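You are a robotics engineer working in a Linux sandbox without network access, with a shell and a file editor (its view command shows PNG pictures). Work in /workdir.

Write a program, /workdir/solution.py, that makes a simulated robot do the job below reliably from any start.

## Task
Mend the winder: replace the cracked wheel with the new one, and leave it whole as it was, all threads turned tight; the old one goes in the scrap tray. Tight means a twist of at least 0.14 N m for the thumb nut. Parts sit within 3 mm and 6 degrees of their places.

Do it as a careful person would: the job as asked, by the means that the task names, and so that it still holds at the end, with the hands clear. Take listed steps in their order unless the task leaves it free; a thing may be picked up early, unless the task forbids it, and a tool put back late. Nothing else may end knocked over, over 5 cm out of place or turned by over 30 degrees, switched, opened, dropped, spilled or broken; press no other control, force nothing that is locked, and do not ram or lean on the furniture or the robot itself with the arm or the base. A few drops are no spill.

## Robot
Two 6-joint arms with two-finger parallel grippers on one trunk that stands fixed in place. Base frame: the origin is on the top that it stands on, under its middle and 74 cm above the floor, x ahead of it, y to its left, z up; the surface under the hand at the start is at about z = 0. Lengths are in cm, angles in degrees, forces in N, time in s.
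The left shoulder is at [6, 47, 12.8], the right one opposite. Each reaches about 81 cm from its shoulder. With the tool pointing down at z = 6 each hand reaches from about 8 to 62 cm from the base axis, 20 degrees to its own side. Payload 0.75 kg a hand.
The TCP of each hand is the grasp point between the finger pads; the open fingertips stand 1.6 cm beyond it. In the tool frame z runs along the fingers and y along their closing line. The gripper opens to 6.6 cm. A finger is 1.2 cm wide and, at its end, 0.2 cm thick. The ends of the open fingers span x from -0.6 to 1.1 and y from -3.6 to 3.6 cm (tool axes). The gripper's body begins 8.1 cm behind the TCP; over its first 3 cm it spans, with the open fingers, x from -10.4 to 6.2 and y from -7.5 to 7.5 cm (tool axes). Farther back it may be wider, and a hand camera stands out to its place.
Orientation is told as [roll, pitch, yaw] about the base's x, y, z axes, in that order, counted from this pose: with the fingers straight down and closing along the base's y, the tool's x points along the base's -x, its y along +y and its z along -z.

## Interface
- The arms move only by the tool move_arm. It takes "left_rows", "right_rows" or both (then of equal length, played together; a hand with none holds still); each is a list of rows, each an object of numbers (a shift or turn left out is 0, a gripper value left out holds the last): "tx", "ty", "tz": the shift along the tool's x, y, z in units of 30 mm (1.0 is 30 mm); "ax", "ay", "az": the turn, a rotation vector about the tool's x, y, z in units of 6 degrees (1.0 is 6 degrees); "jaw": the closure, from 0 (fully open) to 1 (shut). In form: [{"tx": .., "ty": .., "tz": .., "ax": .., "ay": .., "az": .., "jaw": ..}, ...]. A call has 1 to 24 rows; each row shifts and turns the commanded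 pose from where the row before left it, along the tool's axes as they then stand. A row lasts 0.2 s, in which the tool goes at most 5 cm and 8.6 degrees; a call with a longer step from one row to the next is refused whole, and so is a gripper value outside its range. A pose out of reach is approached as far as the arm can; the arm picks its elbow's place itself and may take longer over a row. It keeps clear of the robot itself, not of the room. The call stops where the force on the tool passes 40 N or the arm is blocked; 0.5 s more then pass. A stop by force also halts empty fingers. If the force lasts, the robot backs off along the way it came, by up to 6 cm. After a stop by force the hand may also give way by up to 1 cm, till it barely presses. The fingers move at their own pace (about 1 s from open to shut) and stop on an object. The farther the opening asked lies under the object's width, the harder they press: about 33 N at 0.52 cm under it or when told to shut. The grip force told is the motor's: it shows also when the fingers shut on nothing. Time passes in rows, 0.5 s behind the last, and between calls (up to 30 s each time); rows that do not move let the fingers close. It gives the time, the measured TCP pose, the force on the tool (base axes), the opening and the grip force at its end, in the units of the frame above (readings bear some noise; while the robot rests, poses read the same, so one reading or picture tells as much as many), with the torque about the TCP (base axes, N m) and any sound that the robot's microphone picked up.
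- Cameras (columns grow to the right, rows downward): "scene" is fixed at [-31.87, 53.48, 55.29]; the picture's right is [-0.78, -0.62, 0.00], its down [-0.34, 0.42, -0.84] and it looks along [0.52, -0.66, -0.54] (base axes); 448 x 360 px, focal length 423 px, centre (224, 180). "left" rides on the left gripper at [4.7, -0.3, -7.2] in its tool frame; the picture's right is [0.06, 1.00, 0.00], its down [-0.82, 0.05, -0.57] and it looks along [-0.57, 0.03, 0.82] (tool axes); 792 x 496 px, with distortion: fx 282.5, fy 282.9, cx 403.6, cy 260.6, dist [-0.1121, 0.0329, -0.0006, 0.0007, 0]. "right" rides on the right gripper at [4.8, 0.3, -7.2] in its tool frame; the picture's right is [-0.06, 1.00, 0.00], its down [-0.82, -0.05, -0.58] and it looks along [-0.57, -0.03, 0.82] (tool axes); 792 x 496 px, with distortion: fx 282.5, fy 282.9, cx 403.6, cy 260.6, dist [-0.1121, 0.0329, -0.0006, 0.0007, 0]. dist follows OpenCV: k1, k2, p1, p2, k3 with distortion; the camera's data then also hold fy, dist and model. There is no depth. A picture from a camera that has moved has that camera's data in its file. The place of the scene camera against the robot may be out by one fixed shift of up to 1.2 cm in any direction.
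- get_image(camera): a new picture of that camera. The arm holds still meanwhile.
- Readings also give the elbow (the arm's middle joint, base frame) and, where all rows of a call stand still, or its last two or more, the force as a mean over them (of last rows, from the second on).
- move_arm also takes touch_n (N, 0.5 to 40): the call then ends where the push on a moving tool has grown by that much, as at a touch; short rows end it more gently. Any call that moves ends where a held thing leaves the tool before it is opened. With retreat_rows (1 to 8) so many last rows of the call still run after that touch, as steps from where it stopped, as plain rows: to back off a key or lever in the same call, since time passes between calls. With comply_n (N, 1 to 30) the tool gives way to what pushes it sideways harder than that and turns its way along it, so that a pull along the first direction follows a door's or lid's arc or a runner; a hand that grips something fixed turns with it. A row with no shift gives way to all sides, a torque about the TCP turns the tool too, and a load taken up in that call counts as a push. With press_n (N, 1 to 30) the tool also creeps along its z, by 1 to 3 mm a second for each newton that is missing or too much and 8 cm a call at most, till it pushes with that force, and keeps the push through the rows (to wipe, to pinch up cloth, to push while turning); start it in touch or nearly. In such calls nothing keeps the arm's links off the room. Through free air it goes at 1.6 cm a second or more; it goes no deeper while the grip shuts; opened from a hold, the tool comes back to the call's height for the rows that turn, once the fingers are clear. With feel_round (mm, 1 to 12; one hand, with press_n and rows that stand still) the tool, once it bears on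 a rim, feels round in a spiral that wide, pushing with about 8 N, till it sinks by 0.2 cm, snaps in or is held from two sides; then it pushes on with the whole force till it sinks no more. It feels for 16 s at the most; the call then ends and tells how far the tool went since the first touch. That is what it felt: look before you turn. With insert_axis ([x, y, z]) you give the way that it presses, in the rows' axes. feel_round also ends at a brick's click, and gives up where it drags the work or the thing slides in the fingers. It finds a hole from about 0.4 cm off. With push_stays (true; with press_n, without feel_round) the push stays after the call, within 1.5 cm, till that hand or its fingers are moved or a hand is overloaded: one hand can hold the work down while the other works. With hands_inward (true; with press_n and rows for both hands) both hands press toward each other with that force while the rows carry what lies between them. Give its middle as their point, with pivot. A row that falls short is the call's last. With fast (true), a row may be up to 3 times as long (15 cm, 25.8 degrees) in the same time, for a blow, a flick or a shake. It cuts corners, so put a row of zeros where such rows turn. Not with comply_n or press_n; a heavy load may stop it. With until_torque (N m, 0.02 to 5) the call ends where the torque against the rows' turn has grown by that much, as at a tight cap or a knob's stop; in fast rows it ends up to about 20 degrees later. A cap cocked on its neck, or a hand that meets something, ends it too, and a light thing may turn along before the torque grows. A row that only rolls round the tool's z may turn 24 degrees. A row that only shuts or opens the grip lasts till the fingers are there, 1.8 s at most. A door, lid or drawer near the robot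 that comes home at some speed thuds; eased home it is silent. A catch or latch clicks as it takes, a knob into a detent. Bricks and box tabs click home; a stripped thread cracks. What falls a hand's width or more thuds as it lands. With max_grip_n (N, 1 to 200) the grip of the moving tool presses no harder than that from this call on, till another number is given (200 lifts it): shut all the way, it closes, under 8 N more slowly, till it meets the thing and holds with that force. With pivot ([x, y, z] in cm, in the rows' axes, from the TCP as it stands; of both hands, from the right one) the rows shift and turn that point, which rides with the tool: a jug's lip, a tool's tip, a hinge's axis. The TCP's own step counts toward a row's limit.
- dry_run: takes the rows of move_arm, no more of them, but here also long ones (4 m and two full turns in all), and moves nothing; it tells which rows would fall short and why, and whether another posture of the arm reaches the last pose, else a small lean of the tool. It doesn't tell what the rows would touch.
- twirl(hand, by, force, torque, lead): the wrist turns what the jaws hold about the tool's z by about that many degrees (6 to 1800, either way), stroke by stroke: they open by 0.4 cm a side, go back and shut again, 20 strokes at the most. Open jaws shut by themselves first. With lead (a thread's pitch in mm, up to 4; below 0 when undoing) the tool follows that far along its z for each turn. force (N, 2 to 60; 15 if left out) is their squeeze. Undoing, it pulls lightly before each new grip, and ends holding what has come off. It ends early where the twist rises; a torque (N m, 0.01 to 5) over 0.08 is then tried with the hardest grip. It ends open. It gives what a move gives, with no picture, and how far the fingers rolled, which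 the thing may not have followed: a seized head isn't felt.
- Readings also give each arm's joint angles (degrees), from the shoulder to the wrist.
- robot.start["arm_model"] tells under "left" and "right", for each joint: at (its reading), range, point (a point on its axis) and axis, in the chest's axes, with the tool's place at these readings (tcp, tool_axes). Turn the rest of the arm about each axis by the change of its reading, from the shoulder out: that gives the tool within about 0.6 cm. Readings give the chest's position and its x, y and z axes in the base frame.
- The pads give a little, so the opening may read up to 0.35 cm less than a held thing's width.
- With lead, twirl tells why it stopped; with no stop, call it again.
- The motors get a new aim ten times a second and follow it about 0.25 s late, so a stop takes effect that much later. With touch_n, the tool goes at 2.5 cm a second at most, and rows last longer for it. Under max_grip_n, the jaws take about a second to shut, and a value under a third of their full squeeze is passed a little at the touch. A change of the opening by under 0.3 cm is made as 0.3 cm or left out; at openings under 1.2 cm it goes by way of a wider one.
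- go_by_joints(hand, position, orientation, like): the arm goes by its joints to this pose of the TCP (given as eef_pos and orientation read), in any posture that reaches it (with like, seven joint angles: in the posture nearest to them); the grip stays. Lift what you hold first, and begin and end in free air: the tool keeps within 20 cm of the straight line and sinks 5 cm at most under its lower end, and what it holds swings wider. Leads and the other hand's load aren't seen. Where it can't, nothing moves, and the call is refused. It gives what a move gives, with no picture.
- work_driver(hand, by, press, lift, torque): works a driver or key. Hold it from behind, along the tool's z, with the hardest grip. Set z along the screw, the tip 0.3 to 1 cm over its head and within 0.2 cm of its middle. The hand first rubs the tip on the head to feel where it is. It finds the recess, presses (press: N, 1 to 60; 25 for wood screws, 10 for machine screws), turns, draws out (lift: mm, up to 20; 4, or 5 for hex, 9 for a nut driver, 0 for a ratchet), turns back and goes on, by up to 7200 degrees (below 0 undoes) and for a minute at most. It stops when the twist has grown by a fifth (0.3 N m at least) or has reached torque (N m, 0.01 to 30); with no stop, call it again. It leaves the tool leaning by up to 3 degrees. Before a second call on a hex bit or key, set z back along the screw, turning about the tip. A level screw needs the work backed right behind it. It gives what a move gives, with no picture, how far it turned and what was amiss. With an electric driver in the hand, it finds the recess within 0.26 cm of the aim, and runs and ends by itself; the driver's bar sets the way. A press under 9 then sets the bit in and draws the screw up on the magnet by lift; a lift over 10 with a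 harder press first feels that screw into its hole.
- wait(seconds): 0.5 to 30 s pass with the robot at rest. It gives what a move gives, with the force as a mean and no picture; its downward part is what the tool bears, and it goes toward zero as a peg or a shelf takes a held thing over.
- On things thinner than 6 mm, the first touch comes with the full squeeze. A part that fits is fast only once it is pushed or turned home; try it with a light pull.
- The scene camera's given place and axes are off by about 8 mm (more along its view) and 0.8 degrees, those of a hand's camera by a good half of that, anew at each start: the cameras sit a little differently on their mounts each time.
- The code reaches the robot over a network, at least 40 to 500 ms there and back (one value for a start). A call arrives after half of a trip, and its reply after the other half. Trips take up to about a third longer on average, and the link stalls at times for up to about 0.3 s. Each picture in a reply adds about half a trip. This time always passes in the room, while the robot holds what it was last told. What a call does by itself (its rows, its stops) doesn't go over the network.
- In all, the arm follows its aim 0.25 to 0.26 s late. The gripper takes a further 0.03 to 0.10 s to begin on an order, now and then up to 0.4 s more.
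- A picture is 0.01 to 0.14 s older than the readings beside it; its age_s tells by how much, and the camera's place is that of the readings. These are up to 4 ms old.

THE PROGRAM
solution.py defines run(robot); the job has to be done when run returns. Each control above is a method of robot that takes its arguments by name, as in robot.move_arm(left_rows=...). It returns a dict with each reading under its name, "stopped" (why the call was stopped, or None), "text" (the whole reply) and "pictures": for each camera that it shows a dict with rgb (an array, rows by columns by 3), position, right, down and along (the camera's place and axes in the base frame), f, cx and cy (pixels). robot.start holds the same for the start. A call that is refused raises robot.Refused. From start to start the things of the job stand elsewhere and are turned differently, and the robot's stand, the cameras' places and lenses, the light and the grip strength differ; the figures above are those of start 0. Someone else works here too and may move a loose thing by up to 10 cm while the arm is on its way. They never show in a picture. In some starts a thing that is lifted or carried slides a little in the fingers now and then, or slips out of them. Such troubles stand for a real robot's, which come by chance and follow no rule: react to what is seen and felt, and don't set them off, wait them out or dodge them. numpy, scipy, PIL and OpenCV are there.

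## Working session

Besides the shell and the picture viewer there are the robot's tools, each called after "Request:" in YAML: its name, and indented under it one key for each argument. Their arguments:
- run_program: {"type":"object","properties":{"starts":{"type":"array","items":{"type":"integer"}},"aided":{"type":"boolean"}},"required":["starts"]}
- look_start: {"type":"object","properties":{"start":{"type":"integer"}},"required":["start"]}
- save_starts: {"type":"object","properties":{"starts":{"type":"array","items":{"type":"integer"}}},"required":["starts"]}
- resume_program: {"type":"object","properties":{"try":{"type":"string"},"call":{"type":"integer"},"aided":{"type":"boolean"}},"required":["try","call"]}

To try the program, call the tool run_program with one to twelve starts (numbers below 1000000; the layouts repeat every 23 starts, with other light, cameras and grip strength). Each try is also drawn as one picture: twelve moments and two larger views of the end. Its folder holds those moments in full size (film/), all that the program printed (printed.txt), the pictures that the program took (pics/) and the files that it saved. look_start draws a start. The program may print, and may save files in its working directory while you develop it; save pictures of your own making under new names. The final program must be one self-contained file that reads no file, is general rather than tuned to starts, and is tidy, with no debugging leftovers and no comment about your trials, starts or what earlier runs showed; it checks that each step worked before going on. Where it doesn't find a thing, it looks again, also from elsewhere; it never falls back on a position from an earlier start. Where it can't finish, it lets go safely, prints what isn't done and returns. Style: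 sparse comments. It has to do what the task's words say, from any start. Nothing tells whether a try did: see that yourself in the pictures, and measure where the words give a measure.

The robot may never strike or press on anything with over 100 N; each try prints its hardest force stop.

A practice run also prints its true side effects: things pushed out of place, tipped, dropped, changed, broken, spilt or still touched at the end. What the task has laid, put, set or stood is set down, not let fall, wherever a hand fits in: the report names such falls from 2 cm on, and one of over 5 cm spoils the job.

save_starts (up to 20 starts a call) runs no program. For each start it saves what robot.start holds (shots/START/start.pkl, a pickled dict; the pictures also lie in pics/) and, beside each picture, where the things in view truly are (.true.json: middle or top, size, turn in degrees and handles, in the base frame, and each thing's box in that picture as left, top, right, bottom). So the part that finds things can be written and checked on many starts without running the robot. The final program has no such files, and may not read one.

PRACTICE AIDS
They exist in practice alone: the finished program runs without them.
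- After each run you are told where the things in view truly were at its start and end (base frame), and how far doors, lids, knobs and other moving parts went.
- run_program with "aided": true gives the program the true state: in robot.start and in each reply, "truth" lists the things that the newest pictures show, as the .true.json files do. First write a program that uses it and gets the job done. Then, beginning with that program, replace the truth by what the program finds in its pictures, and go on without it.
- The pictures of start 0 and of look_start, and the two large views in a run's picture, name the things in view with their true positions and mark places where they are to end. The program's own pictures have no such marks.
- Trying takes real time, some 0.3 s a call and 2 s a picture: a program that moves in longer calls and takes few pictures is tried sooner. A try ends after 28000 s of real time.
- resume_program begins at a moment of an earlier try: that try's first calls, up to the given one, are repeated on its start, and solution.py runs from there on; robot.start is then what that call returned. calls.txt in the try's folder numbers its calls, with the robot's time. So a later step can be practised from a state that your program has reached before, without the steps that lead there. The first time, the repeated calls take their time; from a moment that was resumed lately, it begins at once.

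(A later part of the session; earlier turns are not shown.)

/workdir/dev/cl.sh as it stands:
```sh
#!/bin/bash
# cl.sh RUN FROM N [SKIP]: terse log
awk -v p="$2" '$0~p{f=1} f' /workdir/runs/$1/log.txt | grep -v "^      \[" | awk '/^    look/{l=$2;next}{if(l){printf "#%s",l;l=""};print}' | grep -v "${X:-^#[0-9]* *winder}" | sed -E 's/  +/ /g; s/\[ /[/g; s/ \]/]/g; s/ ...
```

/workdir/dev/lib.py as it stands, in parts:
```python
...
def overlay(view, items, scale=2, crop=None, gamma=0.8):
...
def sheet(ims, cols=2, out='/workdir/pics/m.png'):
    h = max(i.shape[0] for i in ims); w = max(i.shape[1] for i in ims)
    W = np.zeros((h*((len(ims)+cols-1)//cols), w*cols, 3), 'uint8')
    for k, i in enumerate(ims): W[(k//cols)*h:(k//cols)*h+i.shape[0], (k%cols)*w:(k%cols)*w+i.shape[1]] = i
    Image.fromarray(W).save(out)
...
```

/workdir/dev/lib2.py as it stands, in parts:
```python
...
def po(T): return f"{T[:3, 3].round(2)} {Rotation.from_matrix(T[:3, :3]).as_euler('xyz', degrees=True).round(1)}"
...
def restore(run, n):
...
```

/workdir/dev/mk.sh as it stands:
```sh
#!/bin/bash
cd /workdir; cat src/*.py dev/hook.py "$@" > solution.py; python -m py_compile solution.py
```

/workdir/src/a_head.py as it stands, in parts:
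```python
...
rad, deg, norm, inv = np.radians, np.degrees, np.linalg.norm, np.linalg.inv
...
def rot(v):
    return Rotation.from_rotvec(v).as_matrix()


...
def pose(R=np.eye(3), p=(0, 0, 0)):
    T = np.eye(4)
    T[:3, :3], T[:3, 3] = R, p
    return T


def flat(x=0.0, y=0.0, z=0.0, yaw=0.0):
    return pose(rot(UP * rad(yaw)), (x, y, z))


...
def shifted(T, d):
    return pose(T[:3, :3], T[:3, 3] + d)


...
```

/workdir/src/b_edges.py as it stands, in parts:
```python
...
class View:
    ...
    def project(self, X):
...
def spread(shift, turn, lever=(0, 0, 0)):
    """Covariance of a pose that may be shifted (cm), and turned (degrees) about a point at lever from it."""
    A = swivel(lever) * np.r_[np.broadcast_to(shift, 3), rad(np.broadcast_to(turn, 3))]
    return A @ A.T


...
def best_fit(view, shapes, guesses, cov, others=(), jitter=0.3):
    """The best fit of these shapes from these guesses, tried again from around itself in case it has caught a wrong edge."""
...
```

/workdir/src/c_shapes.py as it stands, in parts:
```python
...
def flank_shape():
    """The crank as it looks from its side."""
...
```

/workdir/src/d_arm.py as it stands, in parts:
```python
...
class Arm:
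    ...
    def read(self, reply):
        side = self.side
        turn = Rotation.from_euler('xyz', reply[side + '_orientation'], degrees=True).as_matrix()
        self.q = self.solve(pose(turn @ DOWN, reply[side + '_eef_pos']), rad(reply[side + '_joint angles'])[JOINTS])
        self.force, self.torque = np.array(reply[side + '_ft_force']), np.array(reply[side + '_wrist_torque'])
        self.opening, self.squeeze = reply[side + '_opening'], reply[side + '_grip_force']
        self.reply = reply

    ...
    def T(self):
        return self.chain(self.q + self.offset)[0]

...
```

View /workdir/pics/m.png

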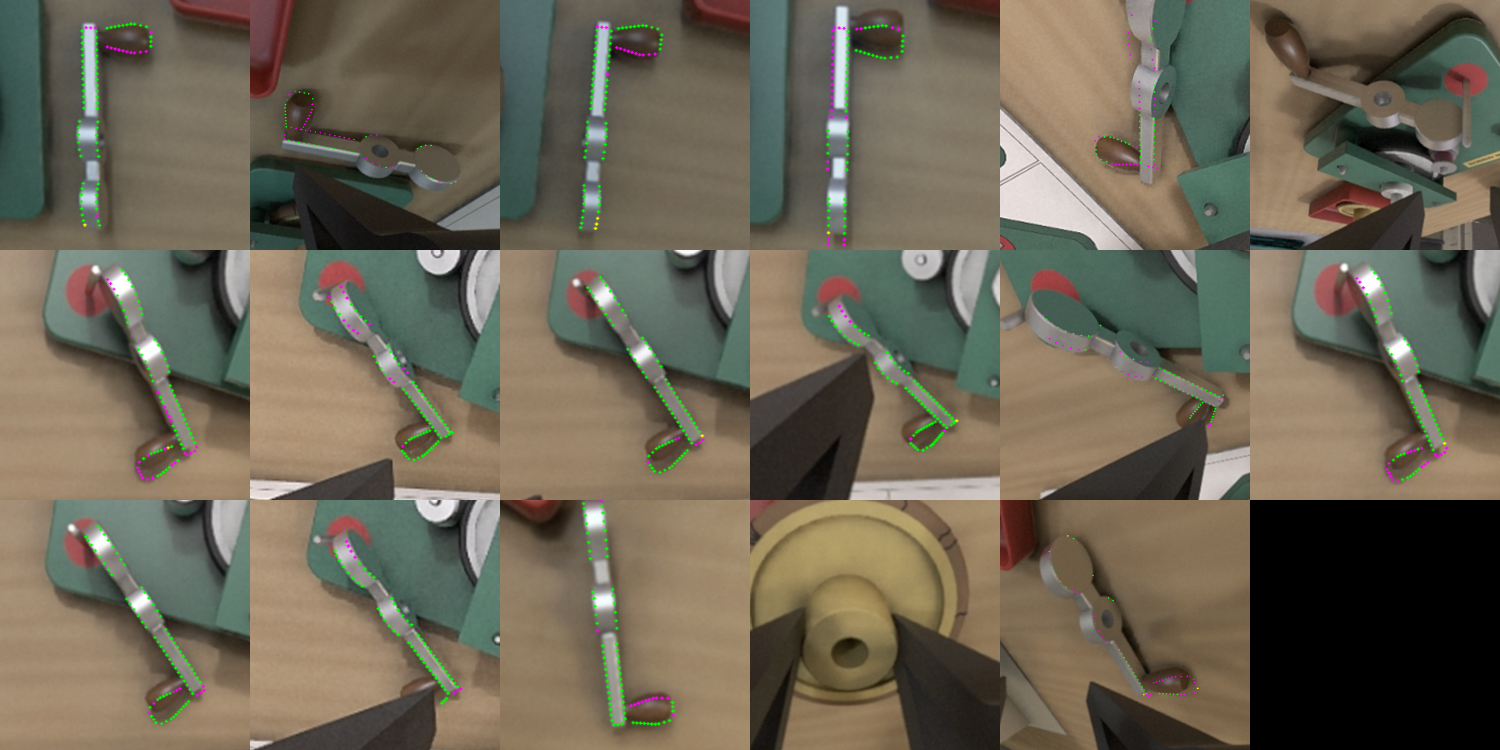

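```bash
cd /workdir && cat dev/lib2.py | head -60; python dev/ov.py 034_start146 10 13 14 15 17 18 -r -s 0.65; grep -v '^      \[' runs/034_start146/log.txt | sed -E 's/( [01]\.[0-9]+\/[0-9]+){5,}/ .../' | grep -E "search|refit" | cut -c1-200
```

```text
exec(open('/workdir/dev/lib.py').read())
import time, json
class Rb: pass
def arms_for(st):
    r = Rb(); r.start = pickle.load(open(f'/workdir/shots/{st % 23}/start.pkl', 'rb')); return [Arm(r, 'left'), Arm(r, 'right')]
def ldv(run, n):
    d = pickle.load(open(f'/workdir/runs/{run}/v{n:03d}.pkl', 'rb'))
    v = View(d['pic'], d['T'] @ d['mount']); mask_fingers(v, d['T'], d['opening']); return d, v
def po(T): return f"{T[:3, 3].round(2)} {Rotation.from_matrix(T[:3, :3]).as_euler('xyz', degrees=True).round(1)}"
def ori(T): return Rotation.from_matrix(T[:3, :3] @ DOWN).as_euler('xyz', degrees=True).round(1)
def last(run): return len(glob.glob(f'/workdir/runs/{run}/v*.pkl'))
def restore(run, n):
    st = int(run.split('start')[1]); r = Rb(); r.start = pickle.load(open(f'/workdir/shots/{st % 23}/start.pkl', 'rb')); j = Job(r)
    d, v = ldv(run, n); s = j.site; s.W, s.leaflet = d['W'], d.get('leaflet'); s.bare = d['bare'] if 'bare' in d else pickle.load(open(f'/workdir/runs/{run}/bare.pkl', 'rb'))
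    if 'cov' in d: s.cov = d['cov']
    for a, x in zip(j.arms, d.get('arms', [])): a.q, a.offset, a.mount, a.room = x; s.last[a] = a.q; s.wood[a] = d['wood'].get(a.side)
    a = j.arms[d['side'] == 'right']; a.q, a.offset, a.mount, a.opening = d['q'], d['offset'], d['mount'], d['opening']; v.arm, v.q = a, a.q
    j.eyes.mounted.clear()
    for p in j.eyes.things:
        p.T = d['parts'][p.name]; p.seen = p.name in d['seen'] if 'seen' in d else p.T is not None and p.name != d['held']
        if p.name in d['mounted']: j.eyes.mounted[p] = d['mounted'][p.name]
        if p.name == d['held']: a.held, a.hold = p, d['hold']
    if s.W is not None: s.chart(j.eyes.outlines())
    return j, v, d
   search  new wheel  22.0 0.0 0.22/44 0.16/32 0.23/45 0.26/29 False  TRUE [ 16.8 -27.9   0.8] yaw 121 tilt 0
   search  new wheel  22.0 0.0 0.99/197 0.29/59 0.27/40 0.99/197 True [ 17.05 -28.25   0.67] [0. 0. 0.] TRUE [ 16.8 -27.9   0.8] yaw 121 tilt 0
   search  scrap tray  22.0 0.0 ... True [ 8.63 21.27 -0.39] [ 0.   0.  85.6] TRUE [ 8.6 21.7  0. ] yaw -95 tilt 0
   search  crank  20.0 ... True [21.61  9.73  1.7 ] [-90.9  -1.7   0.9] TRUE [21.25 12.01 -0.7 ] yaw 1 tilt 90
   refit  crank 0.59/49 False  TRUE [21.25 12.01 -0.7 ] yaw 1 tilt 90
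   search  crank  12.0 ... True [21.59  9.6   1.35] [-90.1  -4.5   0.4] TRUE [21.25 12.01 -0.7 ] yaw 1 tilt 90
   refit  crank 0.55/44 False  TRUE [21.25 12.01 -0.7 ] yaw 1 tilt 90
   search  crank  12.0 ... False  TRUE [21.25 12.01 -0.7 ] yaw 1 tilt 90
   search  crank  20.0 ... True [22.33 11.44  4.  ] [47.9 24.5 -2.5] TRUE [21.25 12.01 -0.7 ] yaw 1 tilt 90
   refit  crank 0.23/22 False  TRUE [21.25 12.01 -0.7 ] yaw 1 tilt 90
   search  crank  12.0 ... False  TRUE [21.25 12.01 -0.7 ] yaw 1 tilt 90
   search  crank  20.0 ... True [21.49 11.11  2.11] [ 57.5 -10.3   1.9] TRUE [21.25 12.01 -0.7 ] yaw 1 tilt 90
   search  crank  20.0 ... True [22.24  9.7   1.48] [-92.7  -3.2   1.1] TRUE [21.25 12.01 -0.7 ] yaw 1 tilt 90
   refit  crank 0.71/59 True [22.12  9.52  1.21] [-92.3  -4.6   0.2] TRUE [21.25 12.01 -0.7 ] yaw 1 tilt 90
   refit  crank 0.60/49 False  TRUE [21.25 12.01 -0.7 ] yaw 1 tilt 90
   search  crank  12.0 ... True [22.11  9.6   0.99] [-88.3 -11.2   0.5] TRUE [21.25 12.01 -0.7 ] yaw 1 tilt 90
   search  crank  20.0 ... True [21.61  9.63  1.72] [-91.1  -1.6   0.9] TRUE [21.25 11.81 -0.7 ] yaw 1 tilt 90
   refit  crank 0.60/50 True [21.51  9.57  1.73] [-90.7  -2.7   0.5] TRUE [21.25 11.81 -0.7 ] yaw 1 tilt 90
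   refit  crank 0.57/47 False  TRUE [21.25 11.81 -0.7 ] yaw 1 tilt 90
   search  crank  12.0 ... False  TRUE [21.25 11.81 -0.7 ] yaw 1 tilt 90
```

View /workdir/pics/m.png

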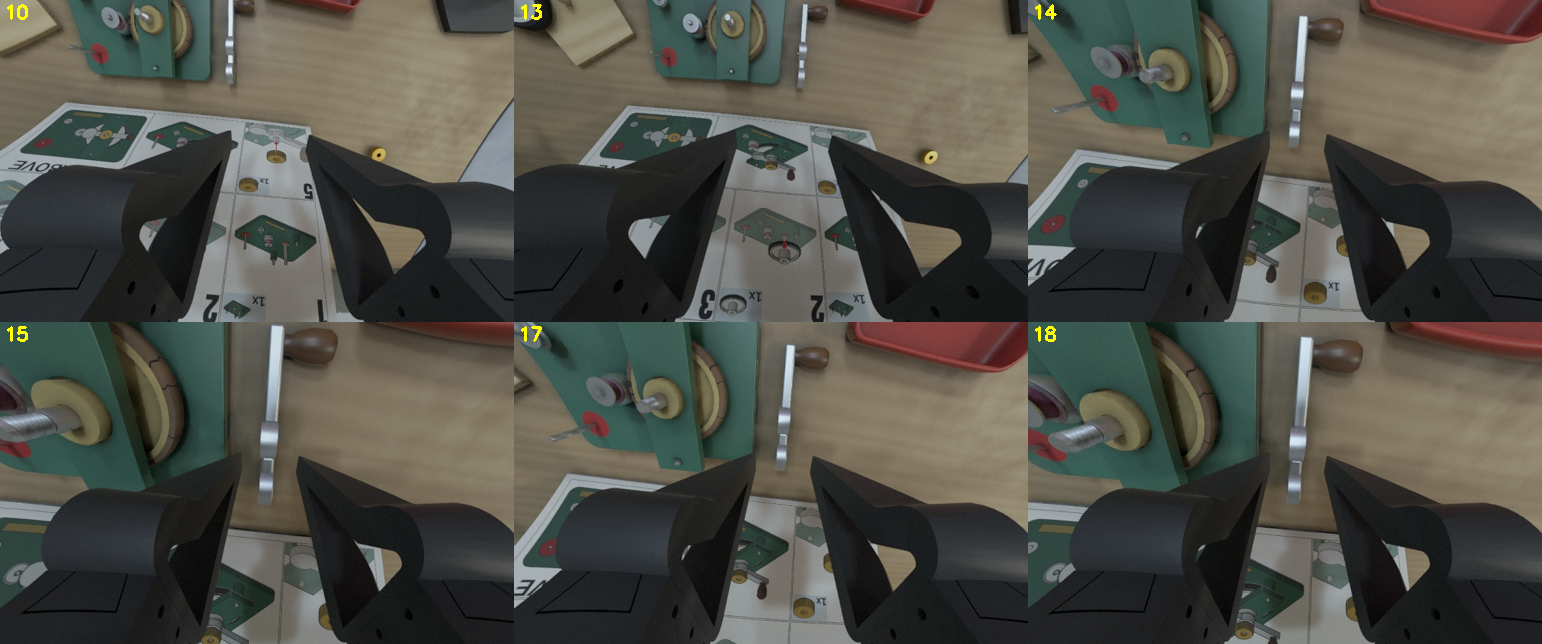

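```bash
cd /workdir && cat src/b_edges.py | sed -n 1,300p
```

```text
# ---------------------------------------------------------------- edge models

# Expected change of log colour on crossing an edge outward; ANY takes either sign.
ANY = (0.0, 0.0, 0.0)
GREEN = (0.9, -0.9, 0.0)
YELLOW = (-0.7, 0.0, 0.7)
RED = (-0.8, 0.8, 0.0)
DARK = (0.33, 0.33, 0.33)
LIGHT = (-0.33, -0.33, -0.33)


def circle(r, x=0.0, y=0.0, n=40):
    a = (np.arange(n) + 0.5) * 2 * np.pi / n
    out = np.c_[np.cos(a), np.sin(a)]
    return out * r + (x, y), out


def segment(a, b, n):
    a, b = np.array(a, float), np.array(b, float)
    d = (b - a) / norm(b - a)
    return a + np.outer((np.arange(n) + 0.5) / n, b - a), np.tile([d[1], -d[0]], (n, 1))


def rectangle(x0, x1, y0, y1, r=0.0, counts=(20, 20)):
    parts = [segment((x0 + r, y0), (x1 - r, y0), counts[0]), segment((x1, y0 + r), (x1, y1 - r), counts[1]),
             segment((x1 - r, y1), (x0 + r, y1), counts[0]), segment((x0, y1 - r), (x0, y0 + r), counts[1])]
    if r:
        pts, out = circle(r, n=16)
        parts.append((pts + np.where(out > 0, (x1 - r, y1 - r), (x0 + r, y0 + r)), out))
    return np.vstack([p[0] for p in parts]), np.vstack([p[1] for p in parts])


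def arc(outline, keep):
    return outline[0][keep(outline[1])], outline[1][keep(outline[1])]


class Shape:
    """Sampled edges of a rigid thing, and the simple solids with which it hides edges.

    The edges hold for lines of sight whose cosine to axis is at least cone.
    """

    axis, cone, upside_down = UP, 0.0, False

    def __init__(self, *stack):
        self.P, self.out, self.along, self.colour = (np.zeros((0, 3)) for _ in range(4))
        self.side, self.skin, self.tint, self.leeway = np.zeros(0), np.zeros((0, 3)), (0, 0), 0
        self.cylinders, self.boxes = [], []
        for shape, z in stack:
            self.add(shape.P + UP * z, shape.out, shape.along, shape.colour, shape.side)
            self.boxes += [np.add(box, UP * z) for box in shape.boxes]
            self.cylinders += [np.add(cylinder, (0, 0, 0, z, z)) for cylinder in shape.cylinders]

    def add(self, P, out, along, colour, side=0):
        self.P, self.side = np.vstack([self.P, P]), np.r_[self.side, np.broadcast_to(side, len(P))]
        self.out = np.vstack([self.out, np.broadcast_to(out, P.shape)])
        self.along = np.vstack([self.along, np.broadcast_to(along, P.shape)])
        self.colour = np.vstack([self.colour, np.broadcast_to(colour, P.shape)])

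    def line(self, a, b, n, out, colour):
        self.add(np.linspace(a, b, n), out, np.subtract(b, a) / norm(np.subtract(b, a)), colour)

    def edge(self, outline, z, colour=ANY, side=0):
        """side 1 or -1 keeps the edge only where its outward wall faces the camera, or faces away."""
        pts, out = outline
        out = np.c_[out, np.zeros(len(out))]
        self.add(np.c_[pts, np.full(len(pts), z)], out, np.cross(UP, out), colour, side)

    def silhouette(self, outline, z0, z1, colour=ANY):
        self.edge(outline, z0, colour, 1)
        self.edge(outline, z1, colour, -1)

    def paint(self, points, z, tint, leeway):
        """Points on the surface, and the chroma that they show."""
        self.skin, self.tint, self.leeway = np.c_[points, np.full(len(points), z)], tint, leeway

    def hides(self, eye, X):
        """Which points X are hidden from eye; both in the shape's frame."""
        d = eye - X
        length = norm(d, axis=1)
        d = d / length[:, None]
        d = np.where(abs(d) < 1e-9, 1e-9, d)
        hidden = np.zeros(len(X), bool)
        for lo, hi in self.boxes:
            a, b = (lo - X) / d, (hi - X) / d
            enter, leave = np.minimum(a, b).max(1), np.maximum(a, b).min(1)
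            hidden |= np.minimum(leave, length) > np.maximum(enter, 0.25)
        for x, y, r, z0, z1 in self.cylinders:
            q = X[:, :2] - (x, y)
            a, b = (d[:, :2] ** 2).sum(1), (q * d[:, :2]).sum(1)
            root = b * b - a * ((q * q).sum(1) - r * r)
            s = np.sqrt(np.maximum(root, 0))
            u, v = (z0 - X[:, 2]) / d[:, 2], (z1 - X[:, 2]) / d[:, 2]
            enter, leave = np.maximum((-b - s) / a, np.minimum(u, v)), np.minimum((-b + s) / a, np.maximum(u, v))
            hidden |= (root > 0) & (np.minimum(leave, length) > np.maximum(enter, 0.25))
        return hidden


class View:
    """One picture, with the camera's pose C in the frame that its things are placed in."""

    def __init__(self, pic, C=None):
        self.rgb = np.ascontiguousarray(pic['rgb'])
        self.img = cv2.GaussianBlur(self.rgb.astype(np.float32), (0, 0), 0.7)
        self.height, self.width = self.rgb.shape[:2]
        self.f = np.array([pic['f'], pic.get('fy', pic['f'])], float)
        self.centre = np.array([pic['cx'], pic['cy']], float)
        self.dist = np.array(pic.get('dist', np.zeros(5)), float)
        given = pose(Rotation.from_matrix(np.c_[pic['right'], pic['down'], pic['along']]).as_matrix(), pic['position'])
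        self.C = given if C is None else C
        self.mask = np.zeros((self.height, self.width), np.uint8)

    def project(self, X):
        Y = (X - self.C[:3, 3]) @ self.C[:3, :3]
        depth = np.maximum(Y[..., 2], 0.2)
        x, y = np.clip(Y[..., 0] / depth, -2.5, 2.5), np.clip(Y[..., 1] / depth, -2.5, 2.5)
        k1, k2, p1, p2, k3 = self.dist
        r = x * x + y * y
        s = 1 + r * (k1 + r * (k2 + r * k3))
        uv = np.stack([x * s + 2 * p1 * x * y + p2 * (r + 2 * x * x), y * s + p1 * (r + 2 * y * y) + 2 * p2 * x * y], -1)
        return uv * self.f + self.centre

    def sample(self, image, uv, border=cv2.BORDER_REPLICATE):
        uv = uv.astype(np.float32)
        return cv2.remap(image, uv[..., 0], uv[..., 1], cv2.INTER_LINEAR, borderMode=border)

    def clear(self, uv, margin=3):
        ok = ((uv >= margin) & (uv < (self.width - 1 - margin, self.height - 1 - margin))).all(-1)
        ij = np.where(ok[..., None], uv, 0).round().astype(int)
        return ok & (self.mask[ij[..., 1], ij[..., 0]] == 0)

    def tints(self):
        """Chroma, which shadows hardly change, and the sharpness of the changes in brightness."""
        log = np.log(cv2.GaussianBlur(self.img, (0, 0), 1.5) + 5)
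        slopes = [cv2.Sobel(log.mean(2), -1, *d, scale=1 / 8) for d in ((0, 1), (1, 0))]
        return log[..., :2] - log[..., 1:], np.hypot(*slopes)

    def exposed(self, X, others):
        ok = self.clear(self.project(X))
        for other, T in others:
            ok &= ~other.hides(apply(inv(T), self.C[:3, 3]), apply(inv(T), X))
        return ok

    def visible(self, shape, T, others=()):
        eye = apply(inv(T), self.C[:3, 3])
        facing = (shape.side * ((eye - shape.P) * shape.out).sum(1) >= 0) & (abs(eye @ shape.axis) >= shape.cone * norm(eye))
        return np.flatnonzero(facing & self.exposed(apply(T, shape.P), [(shape, T), *others]))

    def off_colour(self, shape, T, others=()):
        if not shape.leeway:
            return False
        X = apply(T, shape.skin)
        rgb = self.sample(self.img, self.project(X)[None])[0]
        log = np.log(rgb[self.exposed(X, others) & (rgb.max(1) < 235)] + 5)
        return len(log) > 2 and norm(np.median(log[:, :2] - log[:, 1:], 0) - shape.tint) > shape.leeway

    def normals(self, shape, T, index):
        P = shape.P[index]
        uv = self.project(apply(T, P))
        t = self.project(apply(T, P + 0.02 * shape.along[index])) - uv
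        o = self.project(apply(T, P + 0.02 * shape.out[index])) - uv
        n = np.c_[t[:, 1], -t[:, 0]] / (norm(t, axis=1)[:, None] + 1e-9)
        return uv, n * np.where((n * o).sum(1) < 0, -1, 1)[:, None]

    def profiles(self, uv, n, colour, reach):
        """Edge strength and colour slope along each normal, at whole pixels from -reach to reach."""
        steps = np.arange(-reach - 3, reach + 4)
        line = uv[:, None] + n[:, None] * steps[None, :, None]
        t = np.c_[-n[:, 1], n[:, 0]][:, None]
        prof = sum(self.sample(self.img, line + k * t) for k in (-1.5, 0, 1.5)) / 3
        slope = (prof[:, 4:-2] - prof[:, 2:-4]) / 2
        level = (prof[:, :-6] + prof[:, 1:-5] + prof[:, 5:-1] + prof[:, 6:]) / 4 + 10
        g = slope / level
        signed = (g * colour[:, None]).sum(2)
        strength = np.where(colour.any(1)[:, None], signed, norm(g, axis=2) * 0.58)
        return np.maximum(strength, 0), slope

    def find_edges(self, uv, n, colour, reach):
        """Offset of the likeliest edge along each normal, and a weight from 0 to 1."""
        strength, slope = self.profiles(uv, n, colour, reach + 1)
        steps = np.arange(-reach, reach + 1)
        mid = strength[:, 1:-1]
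        peak = (mid >= strength[:, :-2]) & (mid >= strength[:, 2:])
        score = peak * mid / (mid + 0.06) * np.exp(-(steps / (reach + 0.5)) ** 2)
        k, rows = score.argmax(1) + 1, np.arange(len(uv))
        a, b, c = ((slope[rows, k + j] * slope[rows, k]).sum(1) for j in (-1, 0, 1))
        fine = np.clip((c - a) / (2 * np.maximum(2 * b - a - c, 1e-6)), -0.8, 0.8)
        weight = np.clip((strength[rows, k] - 0.012) / 0.035, 0, 1) * (score.max(1) > 0)
        return k - reach - 1 + fine, weight


class Fit:
    """A fitted pose T; support is the share of visible edge samples that found their edge."""

    def __init__(self, T=None, shape=None, support=0.0, count=0, cov=None):
        self.T, self.shape, self.support, self.count, self.cov = T, shape, support, count, cov
        self.merit = support * count


def swivel(lever):
    """Turns a small motion about a point at lever from a pose into the motion of that pose."""
    A = np.eye(6)
    A[:3, 3:] = np.cross(lever, np.eye(3)).T
    return A


def spread(shift, turn, lever=(0, 0, 0)):
    """Covariance of a pose that may be shifted (cm), and turned (degrees) about a point at lever from it."""
    A = swivel(lever) * np.r_[np.broadcast_to(shift, 3), rad(np.broadcast_to(turn, 3))]
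    return A @ A.T


def fit_shape(view, shape, T, cov, others=(), reaches=(8, 5, 3, 2, 2), anchor=None):
    """Fit the shape's pose to the picture's edges, from T on; cov is how far it may lie from anchor."""
    anchor, prior = T if anchor is None else anchor, inv(cov)
    for reach in reaches:
        index = view.visible(shape, T, others)
        if len(index) < 8:
            return Fit(T, shape)
        uv, n = view.normals(shape, T, index)
        offset, weight = view.find_edges(uv, n, shape.colour[index], reach)
        P, goal = shape.P[index], uv + n * offset[:, None]

        def misses(U):
            return ((view.project(apply(U, P)) - goal) * n).sum(1)

        J = np.stack([(misses(nudge(T, e * 1e-4)) - misses(T)) / 1e-4 for e in np.eye(6)], 1)
        for scale in (0.6, 0.4, 0.3):
            r = misses(T)
            w = 0.5 * weight / (1 + (r / (scale * reach)) ** 2) ** 2 / max(1, reach / 3) ** 2
            H = J.T @ (J * w[:, None]) + prior
            T = nudge(T, -np.linalg.solve(H, J.T @ (w * r) + prior @ diff(anchor, T)))
    good = weight * (abs(misses(T)) < 1.1)
    return Fit(T, shape, good.mean(), good.sum(), inv(H))


def best_fit(view, shapes, guesses, cov, others=(), jitter=0.3):
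    """The best fit of these shapes from these guesses, tried again from around itself in case it has caught a wrong edge."""
    fits = [(fit_shape(view, shape, T, cov, others, reaches), T)
            for shape in shapes for T in guesses for reaches in ((12, 9, 6, 4, 3, 2), (5, 4, 3, 2))]
    best, anchor = max(fits, key=lambda f: f[0].merit)
    for _ in range(2):
        around = [shifted(best.T, d * jitter) for d in np.r_[np.eye(3), -np.eye(3), np.zeros((1, 3))]]
        again = max((fit_shape(view, best.shape, T, cov, others, anchor=anchor) for T in around), key=lambda f: f.merit)
        best, gain = max(best, again, key=lambda f: f.merit), again.merit - best.merit
        if gain < 0.05 * best.merit:
            break
    return best


def candidates(view, shape, centre, radius, attitudes, cell, count):
    """Likeliest poses of the shape in these attitudes near centre, from the picture laid flat at each edge's height."""
    middle = np.r_[(shape.P.min(0) + shape.P.max(0))[:2] / 2, 0]
    half, pad = int(radius / cell), int(norm(shape.P - middle, axis=1).max() / cell) + 2
    steps = np.arange(-half - pad, half + pad + 1) * cell
    grid = np.stack(np.meshgrid(centre[0] + steps, centre[1] + steps, [0.0], indexing='ij'), -1)[:, :, 0]
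    pixels = cell * view.f[0] / view.C[2, 3]
    picture = np.log(cv2.GaussianBlur(view.img, (0, 0), 0.3 * pixels) + 10)
    slopes, maps = {}, {}

    def edge_map(level, direction, colour):
        if level not in slopes:
            uv = view.project(grid + UP * level * cell)
            laid = view.sample(picture, uv)
            seen = cv2.erode(view.clear(uv).astype(np.uint8), np.ones((3, 3), np.uint8))[..., None]
            slopes[level] = [cv2.Sobel(laid, -1, *d, scale=1 / 4) * seen for d in ((0, 1), (1, 0))]
        if (level, direction, colour) not in maps:
            c, s = np.float32([np.cos(direction * np.pi / 8), np.sin(direction * np.pi / 8)])
            gx, gy = slopes[level]
            across, along = c * gx + s * gy, c * gy - s * gx
            if any(colour):
                across, along = across @ np.float32(colour), along @ np.float32(colour)
            else:
                across, along = norm(across, axis=2) * 0.58, norm(along, axis=2) * 0.58
            strength = np.maximum(across - abs(along) - 0.02, 0)
            maps[level, direction, colour] = cv2.blur(cv2.dilate(strength / (strength + 0.1), np.ones((2, 2))), (2, 2), anchor=(0, 0))
        return maps[level, direction, colour]

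    size, found = 2 * half + 1, []
    for A in attitudes:
        A = shifted(A, -A[:3, :3] @ middle * (1, 1, 0))
        cells, out = (apply(A, shape.P) / cell).round().astype(int), np.cross(shape.along @ A[:3, :3].T, UP)
        out *= np.sign((out * (shape.out @ A[:3, :3].T)).sum(1))[:, None]
        directions = (np.arctan2(out[:, 1], out[:, 0]) * 8 / np.pi).round().astype(int) % 16
        score = np.zeros((size, size), np.float32)
        for (i, j, level), direction, colour in zip(cells + (pad, pad, 0), directions, shape.colour):
            score += edge_map(level, direction, tuple(colour))[i:i + size, j:j + size]
        for _ in range(count):
            i, j = np.unravel_index(score.argmax(), score.shape)
            found.append((score[i, j], shifted(A, grid[i + pad, j + pad])))
            score[max(i - 4, 0):i + 5, max(j - 4, 0):j + 5] = 0
    best, P = [], shape.P[::9]
    for _, T in sorted(found, key=lambda f: -f[0]):
        if len(best) < count and all(norm(apply(T, P) - apply(U, P), axis=1).max() > 4 * cell for U in best):
            best.append(T)
    return best
```

```bash
cd /workdir && cat dev/lib.py; awk '/lower left  3.3/{f=1} f' runs/034_start146/log.txt | head -12 | cut -c1-200
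```

```text
import pickle, glob, sys, os
for f in sorted(glob.glob('/workdir/src/*.py')): exec(compile(open(f).read(), f, 'exec'))
from PIL import Image
np.set_printoptions(suppress=True, linewidth=200, precision=3)
def readpose(d, h): return pose(Rotation.from_euler('xyz', d[h+'_orientation'], degrees=True).as_matrix() @ DOWN, d[h+'_eef_pos'])
def ld(f):
    d = pickle.load(open(f, 'rb')); return d, d['pictures'][d['hand']]
def overlay(view, items, scale=2, crop=None, gamma=0.8):
    im = (255*(view.rgb/255.)**gamma).astype('uint8')
    im = cv2.resize(im, None, fx=scale, fy=scale, interpolation=cv2.INTER_CUBIC)
    for k, (shape, T) in enumerate(items):
        idx = view.visible(shape, T, [o for j, o in enumerate(items) if j != k])
        if not len(idx): continue
        uv, n = view.normals(shape, T, idx); off, w = view.find_edges(uv, n, shape.colour[idx], 2)
        for p, o, ww in zip(uv, off, w):
            c = (0,255,0) if ww > .5 and abs(o) < 1.1 else ((255,255,0) if ww > .1 and abs(o) < 1.1 else (255,0,255))
            cv2.circle(im, tuple((((p+.5)*scale-.5)*8).round().astype(int)), 10, c, -1, cv2.LINE_AA, 3)
    if crop: im = im[int(crop[1]*scale):int(crop[3]*scale), int(crop[0]*scale):int(crop[2]*scale)]
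    return im
def sheet(ims, cols=2, out='/workdir/pics/m.png'):
    h = max(i.shape[0] for i in ims); w = max(i.shape[1] for i in ims)
    W = np.zeros((h*((len(ims)+cols-1)//cols), w*cols, 3), 'uint8')
    for k, i in enumerate(ims): W[(k//cols)*h:(k//cols)*h+i.shape[0], (k%cols)*w:(k%cols)*w+i.shape[1]] = i
    Image.fromarray(W).save(out)
def calibrate(build, par, free, obs, iters=(6,4,3,2,2), verbose=True):
    """obs: list of dict(s=[(view, extra, others)], T, prior, anchor); build(par, extra)->Shape"""
    for reach in iters:
        Hs = np.zeros((len(free),)*2); gs = np.zeros(len(free)); keep = []; allr = []; cache = {}
        for o in obs:
            T = o['T']; Haa = o['prior'].copy(); ga = o['prior']@diff(o.get('anchor', T), T); Hab = np.zeros((6, len(free)))
            for view, extra, others in o['s']:
                if extra not in cache: cache[extra] = build(par, extra), [build({**par, k: par[k]+1e-3}, extra) for k in free]
                S, SS = cache[extra]
                idx = view.visible(S, T, others)
                if not len(idx): continue
                uv, n = view.normals(S, T, idx)
                off, wt = view.find_edges(uv, n, S.colour[idx], reach)
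                r = -off; w = wt/(1+(r/(.4*reach))**2)**2
                f = lambda s, U: ((view.project(apply(U, s.P[idx]))-uv)*n).sum(1)
                A = np.stack([f(S, nudge(T, e*1e-4))/1e-4 for e in np.eye(6)], 1); B = np.stack([f(s, T)/1e-3 for s in SS], 1)
                Haa += A.T@(A*w[:, None]); Hab += A.T@(B*w[:, None]); ga += A.T@(w*r)
                Hs += B.T@(B*w[:, None]); gs += B.T@(w*r); allr.append(r[wt > .5])
            Hs -= Hab.T@np.linalg.solve(Haa, Hab); gs -= Hab.T@np.linalg.solve(Haa, ga)
            keep.append((Haa, Hab, ga))
        Hs += np.eye(len(free))*20
        dp = -np.linalg.solve(Hs, gs)
        for k, d in zip(free, dp): par[k] += d
        for o, (Haa, Hab, ga) in zip(obs, keep): o['T'] = nudge(o['T'], -np.linalg.solve(Haa, ga+Hab@dp))
        allr = np.concatenate(allr)
    sd = np.sqrt(np.diag(inv(Hs)))
    if verbose: print('mad', np.median(abs(allr)).round(3), len(allr)); print(', '.join(f'{k}={par[k]:.3f}({s:.3f})' for k, s in zip(free, sd)))
    return par
  lower left  3.3 10.0 touched False dz 0.08 
      [471] l [22.01  9.98  3.22] [ 1.7 -8.2  0.8] F [ 1.8 -5.  -1.5] Mz -0.01 op 3.05 0.0 
      [473] l [22.01  8.79  3.15] [ 2.1 -8.2  0.7] F [ 1.3 -4.2  4.8] Mz 0.02 op 3.0 0.1 stopped in row 5 (left hand): the force on the tool changed by as much
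      [474] l [21.86  9.03  6.43] [ 2.5 -8.   0.8] F [-1.   0.1 -4.7] Mz 0.03 op 3.05 0.2 
FIND crank t=474
      [475] l [21.78  9.2  11.93] [ 2.3 -8.   0.9] F [-0.6  0.  -4.1] Mz 0.01 op 3.05 0.1 
      [477] l [25.59 10.42 23.86] [-0.1 10.   0.4] F [-6.2  8.9 -3.6] Mz 0.13 op 3.05 0.0 
    look 16 left
   winder  0.99/209 True [ 19.45   0.83 -91.97] [-0.6 -0.4 -0.5  3.3 -0.5 -3.1] TRUE [19.3  1.2] -92.0
   search  crank  20.0 0.36/35 0.38/37 0.27/26 0.36/34 0.40/34 0.41/38 0.34/32 0.35/33 0.56/53 0.52/49 0.52/50 0.31/28 0.36/34 0.52/49 0.32/30 0.50/47 0.40/38 0.39/37 0.36/34 0.34/30 0.27/25 0.40/27 0
  plan crank [ 0.  -0.5  0.5] ('left', array([-1.1, -1.6,  0.9])) 0.0s
 CLOSE_IN left crank  t=477
```

```bash
cd /workdir && cat > dev/fl1.py <<'E'
exec(open('/workdir/dev/lib2.py').read())
ims=[]
for n in (13,14,15,17,18):
    j,v,d = restore('034_start146', n)
    T0 = flat(21.6,9.6,1.4,1) @ pose(rot((rad(-90),0,0)))
    f = best_fit(v,[flank_shape()],[T0, shifted(T0,(.5,0,0)), shifted(T0,(-.5,0,0))],spread((1,1,.3),(2,2,6)))
    print(n, round(f.support,2), po(f.T))
    c = v.project(f.T[:3,3]); s = 2.2 if n!=13 else 4
    h=int(330/s); w=int(150/s)
    x0=max(0,int(c[0]-w)); y0=max(0,int(c[1]-h*1.2))
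    ims.append(overlay(v,[(f.shape,f.T)],s*1.2,(x0,y0,x0+int(2.0*w),y0+2*h)))
sheet(ims,5)
E
python dev/fl1.py
```

```text
13 0.71 [22.39  9.84  1.36] [-90.3  -0.3   1.6]
14 0.65 [21.65  9.54  1.41] [-90.1  -0.4   1.3]
15 0.55 [21.58  9.54  1.22] [-90.5  -0.7   0.2]
17 0.62 [22.06  9.6   1.33] [-90.1  -0.4   0.3]
18 0.57 [21.51  9.57  1.27] [-90.3  -0.5  -0.1]
```

View /workdir/pics/m.png

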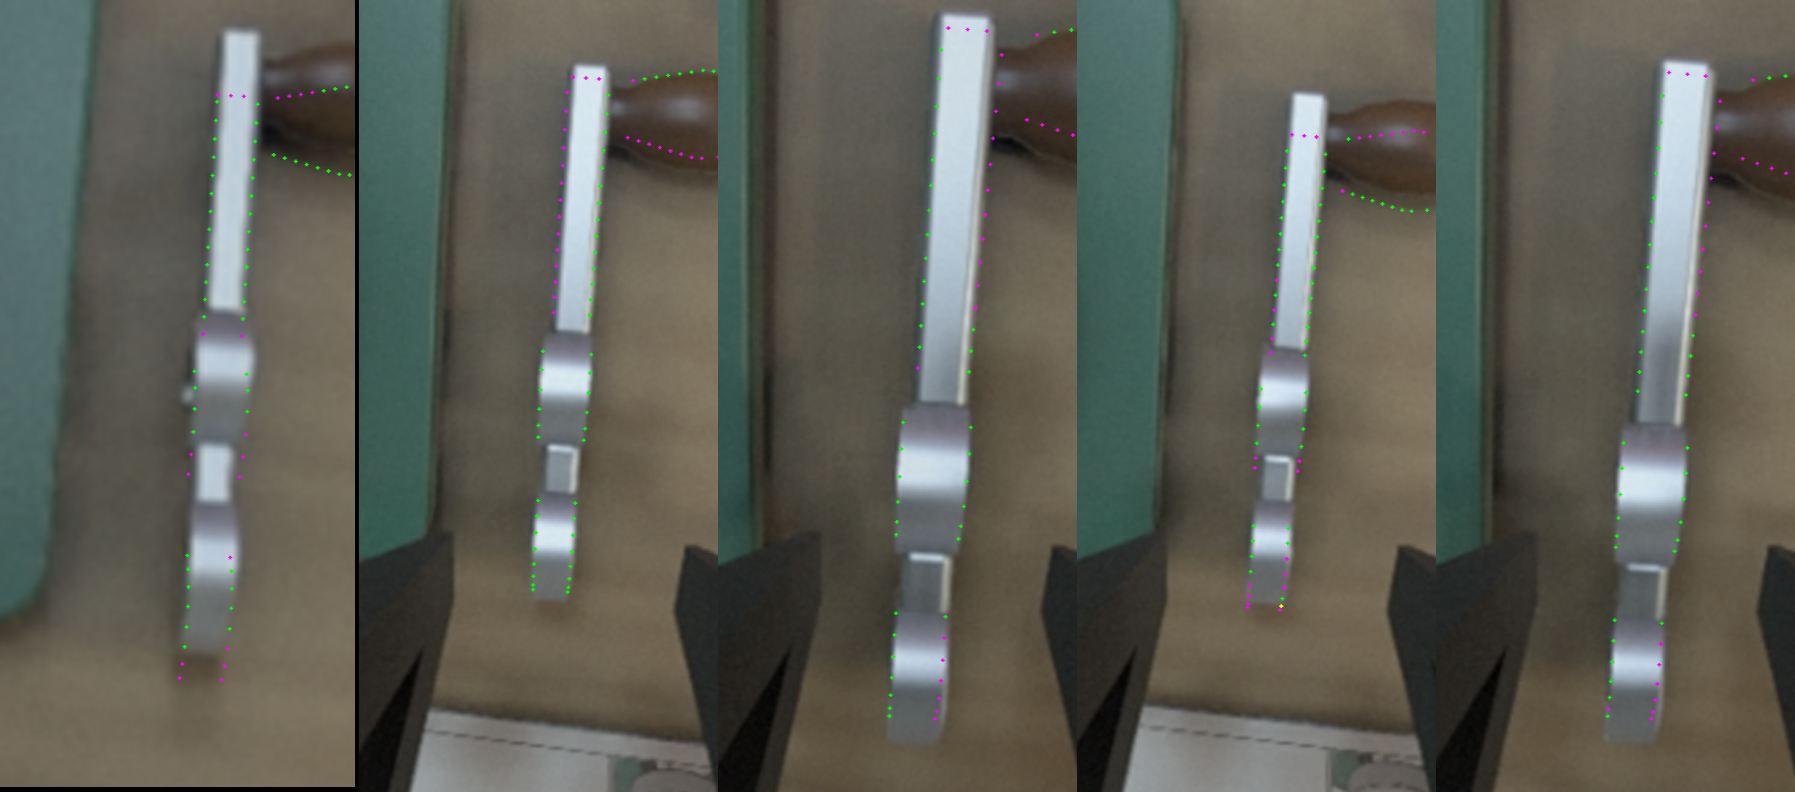

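```bash
cd /workdir && sh dev/mk.sh dev/res.py && echo "_AT = (17, -25)" >> solution.py
```

```text
(no output)
```

Request:
resume_program:
  try: "033_start155"
  call: 200
  aided: true

```text
start 155: the program ran to its end; ended at 520 s after 61 calls; force stops 0; side effects: none; picture: runs/035_start155/film.png
truly, at the start (base frame, cm): bobbin winder middle [15.3, -1.5, 3.8], turned -75.0 degrees; new wheel middle [26.4, -33.9, 2.5], turned -132.0 degrees; bearing bridge middle [14.5, 1.4, 4.1], turned -75.0 degrees; crank middle [14.4, 1.9, 7.2], turned -75.0 degrees; thumb nut middle [14.5, 1.4, 7.0], turned -75.0 degrees; cracked wheel middle [14.5, 1.4, 3.5], turned -75.0 degrees; scrap tray top [19.2, 19.4, 0.4], turned -105.0 degrees; winder leaflet middle [44.5, -0.2, 13.3], turned -99.0 degrees; spare wheel board middle [21.8, -32.7, 1.0], turned -75.0 degrees; scrap tray middle [19.2, 19.4, 1.3], turned -105.0 degrees
truly, at the end (base frame, cm): bobbin winder middle [15.3, -1.3, 3.8], turned -75.0 degrees; new wheel middle [26.5, -34.2, 2.5], turned -130.0 degrees; bearing bridge middle [14.5, 1.6, 4.1], turned -75.0 degrees; crank middle [16.6, -17.9, 1.9], turned -29.0 degrees; thumb nut middle [38.5, 34.5, 0.8], turned -48.0 degrees; cracked wheel middle [14.5, 1.6, 3.5], turned -75.0 degrees; scrap tray top [19.2, 19.4, 0.4], turned -105.0 degrees; spare wheel board middle [22.0, -33.1, 1.0], turned -74.0 degrees; scrap tray middle [19.2, 19.4, 1.3], turned -105.0 degrees; winder leaflet middle [44.5, -0.2, 13.3], turned -99.0 degrees; folded teal t-shirt middle [30.6, 72.6, 3.0], turned -89.0 degrees
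The winder is mended and the cracked wheel is in the scrap tray.
```

```bash
cd /workdir && X=zzz dev/cl.sh 035_start155 'FIND crank' 45 | grep -v winder; awk '/lower .* touched/{f++} f==1' runs/035_start155/log.txt | head -5 | cut -c1-200; python dev/ov.py 035_start155 8 9 10 11 12 13 -r -s 0.6
```

```text
FIND crank t=412
#7 search crank 20.0 ... True [18.2 -26.7 1.4] [-92.5 -2.8 29.7] TRUE [17.0 -25.0 -0.7] yaw 31 tilt 90
TAKE_OFF crank t=421
 plan crank [0. -0.5 0.5] ('right', array([-2.5, 0.2, 29.5])) 0.0s
 CLOSE_IN right crank t=421
#8 refit crank 0.67/55 True [18.1 -26.6 1.4] [-92.1 -2.2 30.1] TRUE [17.0 -25.0 -0.7] yaw 31 tilt 90
#9 refit crank 0.67/54 True [18.2 -26.6 1.5] [-92.5 -2.2 30.2] TRUE [17.0 -25.0 -0.7] yaw 31 tilt 90
 lower right 3.8 10.0 touched False dz 0.0 
FIND crank t=438
#10 search crank 20.0 ... True [18.4 -27.4 0.4] [16.7 11.1 6.4] TRUE [18.3 -26.9 -0.7] yaw 10 tilt 42
 plan crank [0. 0. 0.2] ('right', array([19.6, 3.5, 29.4])) 0.5s
 CLOSE_IN right crank t=440
#11 refit crank 0.31/25 False TRUE [18.3 -26.9 -0.7] yaw 10 tilt 42
 search crank 12.0 ... False TRUE [18.3 -26.9 -0.7] yaw 10 tilt 42
!! MISS in close_in : the crank is not where it was ...
FAILED the crank is not where it was
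RECOVER t=464
FIND crank t=481
#12 search crank 20.0 ... True [18.8 -28.2 0.6] [-39. -7.4 9.4] TRUE [18.3 -26.9 -0.7] yaw 10 tilt 42
TAKE_OFF crank t=482
 plan crank [0. 0. 0.2] ('right', array([-31.6, -9.2, -18.9])) 0.6s
 CLOSE_IN right crank t=482
#13 refit crank 0.95/72 True [18.7 -28.1 0.7] [-41.9 -8.1 11.] TRUE [18.3 -26.9 -0.7] yaw 10 tilt 42
#14 refit crank 0.85/75 True [18.6 -28.1 0.8] [-40.5 -6.4 9.2] TRUE [18.3 -26.9 -0.7] yaw 10 tilt 42
 lower right 2.5 10.0 touched False dz 0.2 
 TAKE right crank t=507
#15 in_hand 0.65/45 0.65/45 hold [0.0 0.0 1.9] [4.8 -11. -26.2] at [18.6 -28.3 7.4] [-39.5 -2.7 9.2] TRUE [18.2 -27.3 6.4] yaw 11 tilt 37
 CARRY right t=509
#16 in_hand 0.82/56 hold [0.0 -0.0 2.0] [4.8 -11.3 -27.1] at [16.9 -18.3 9.0] [-0.5 -0.5 -29.1] TRUE [16.7 -18.3 8.8] yaw -28 tilt 3
 SET_DOWN right t=513
 lower right 2.4 6.0 touched True dz 1.4 [17.1 -18.0 -0.0] [-0.1 0.3 -30.1]
 RELEASE right t=518
#17 refit crank 0.86/79 True [17.1 -18.0 -0.0] [0. 0. -29.3] TRUE [17.0 -18.1 0.] yaw -29 tilt 0
DONE TRUE [17.0 -18.1 0.] yaw -29 tilt 0
  lower right  3.8 10.0 touched False dz 0.08 
      [437] r [ 19.98 -29.3    3.98] [-2.1  0.  30.2] F [ 2.5  4.6 -1.9] Mz -0.11 op 3.15 0.1 
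      [438] r [ 19.87 -29.28   7.68] [-1.6 -0.5 30.1] F [ 0.8  0.2 -4.1] Mz -0.08 op 3.15 0.0 
FIND crank t=438
      [440] r [ 26.78 -21.6   23.5 ] [-0.3 10.6  0.3] F [-4.4 -3.6 -3.7] Mz 0.08 op 3.15 0.1 
```

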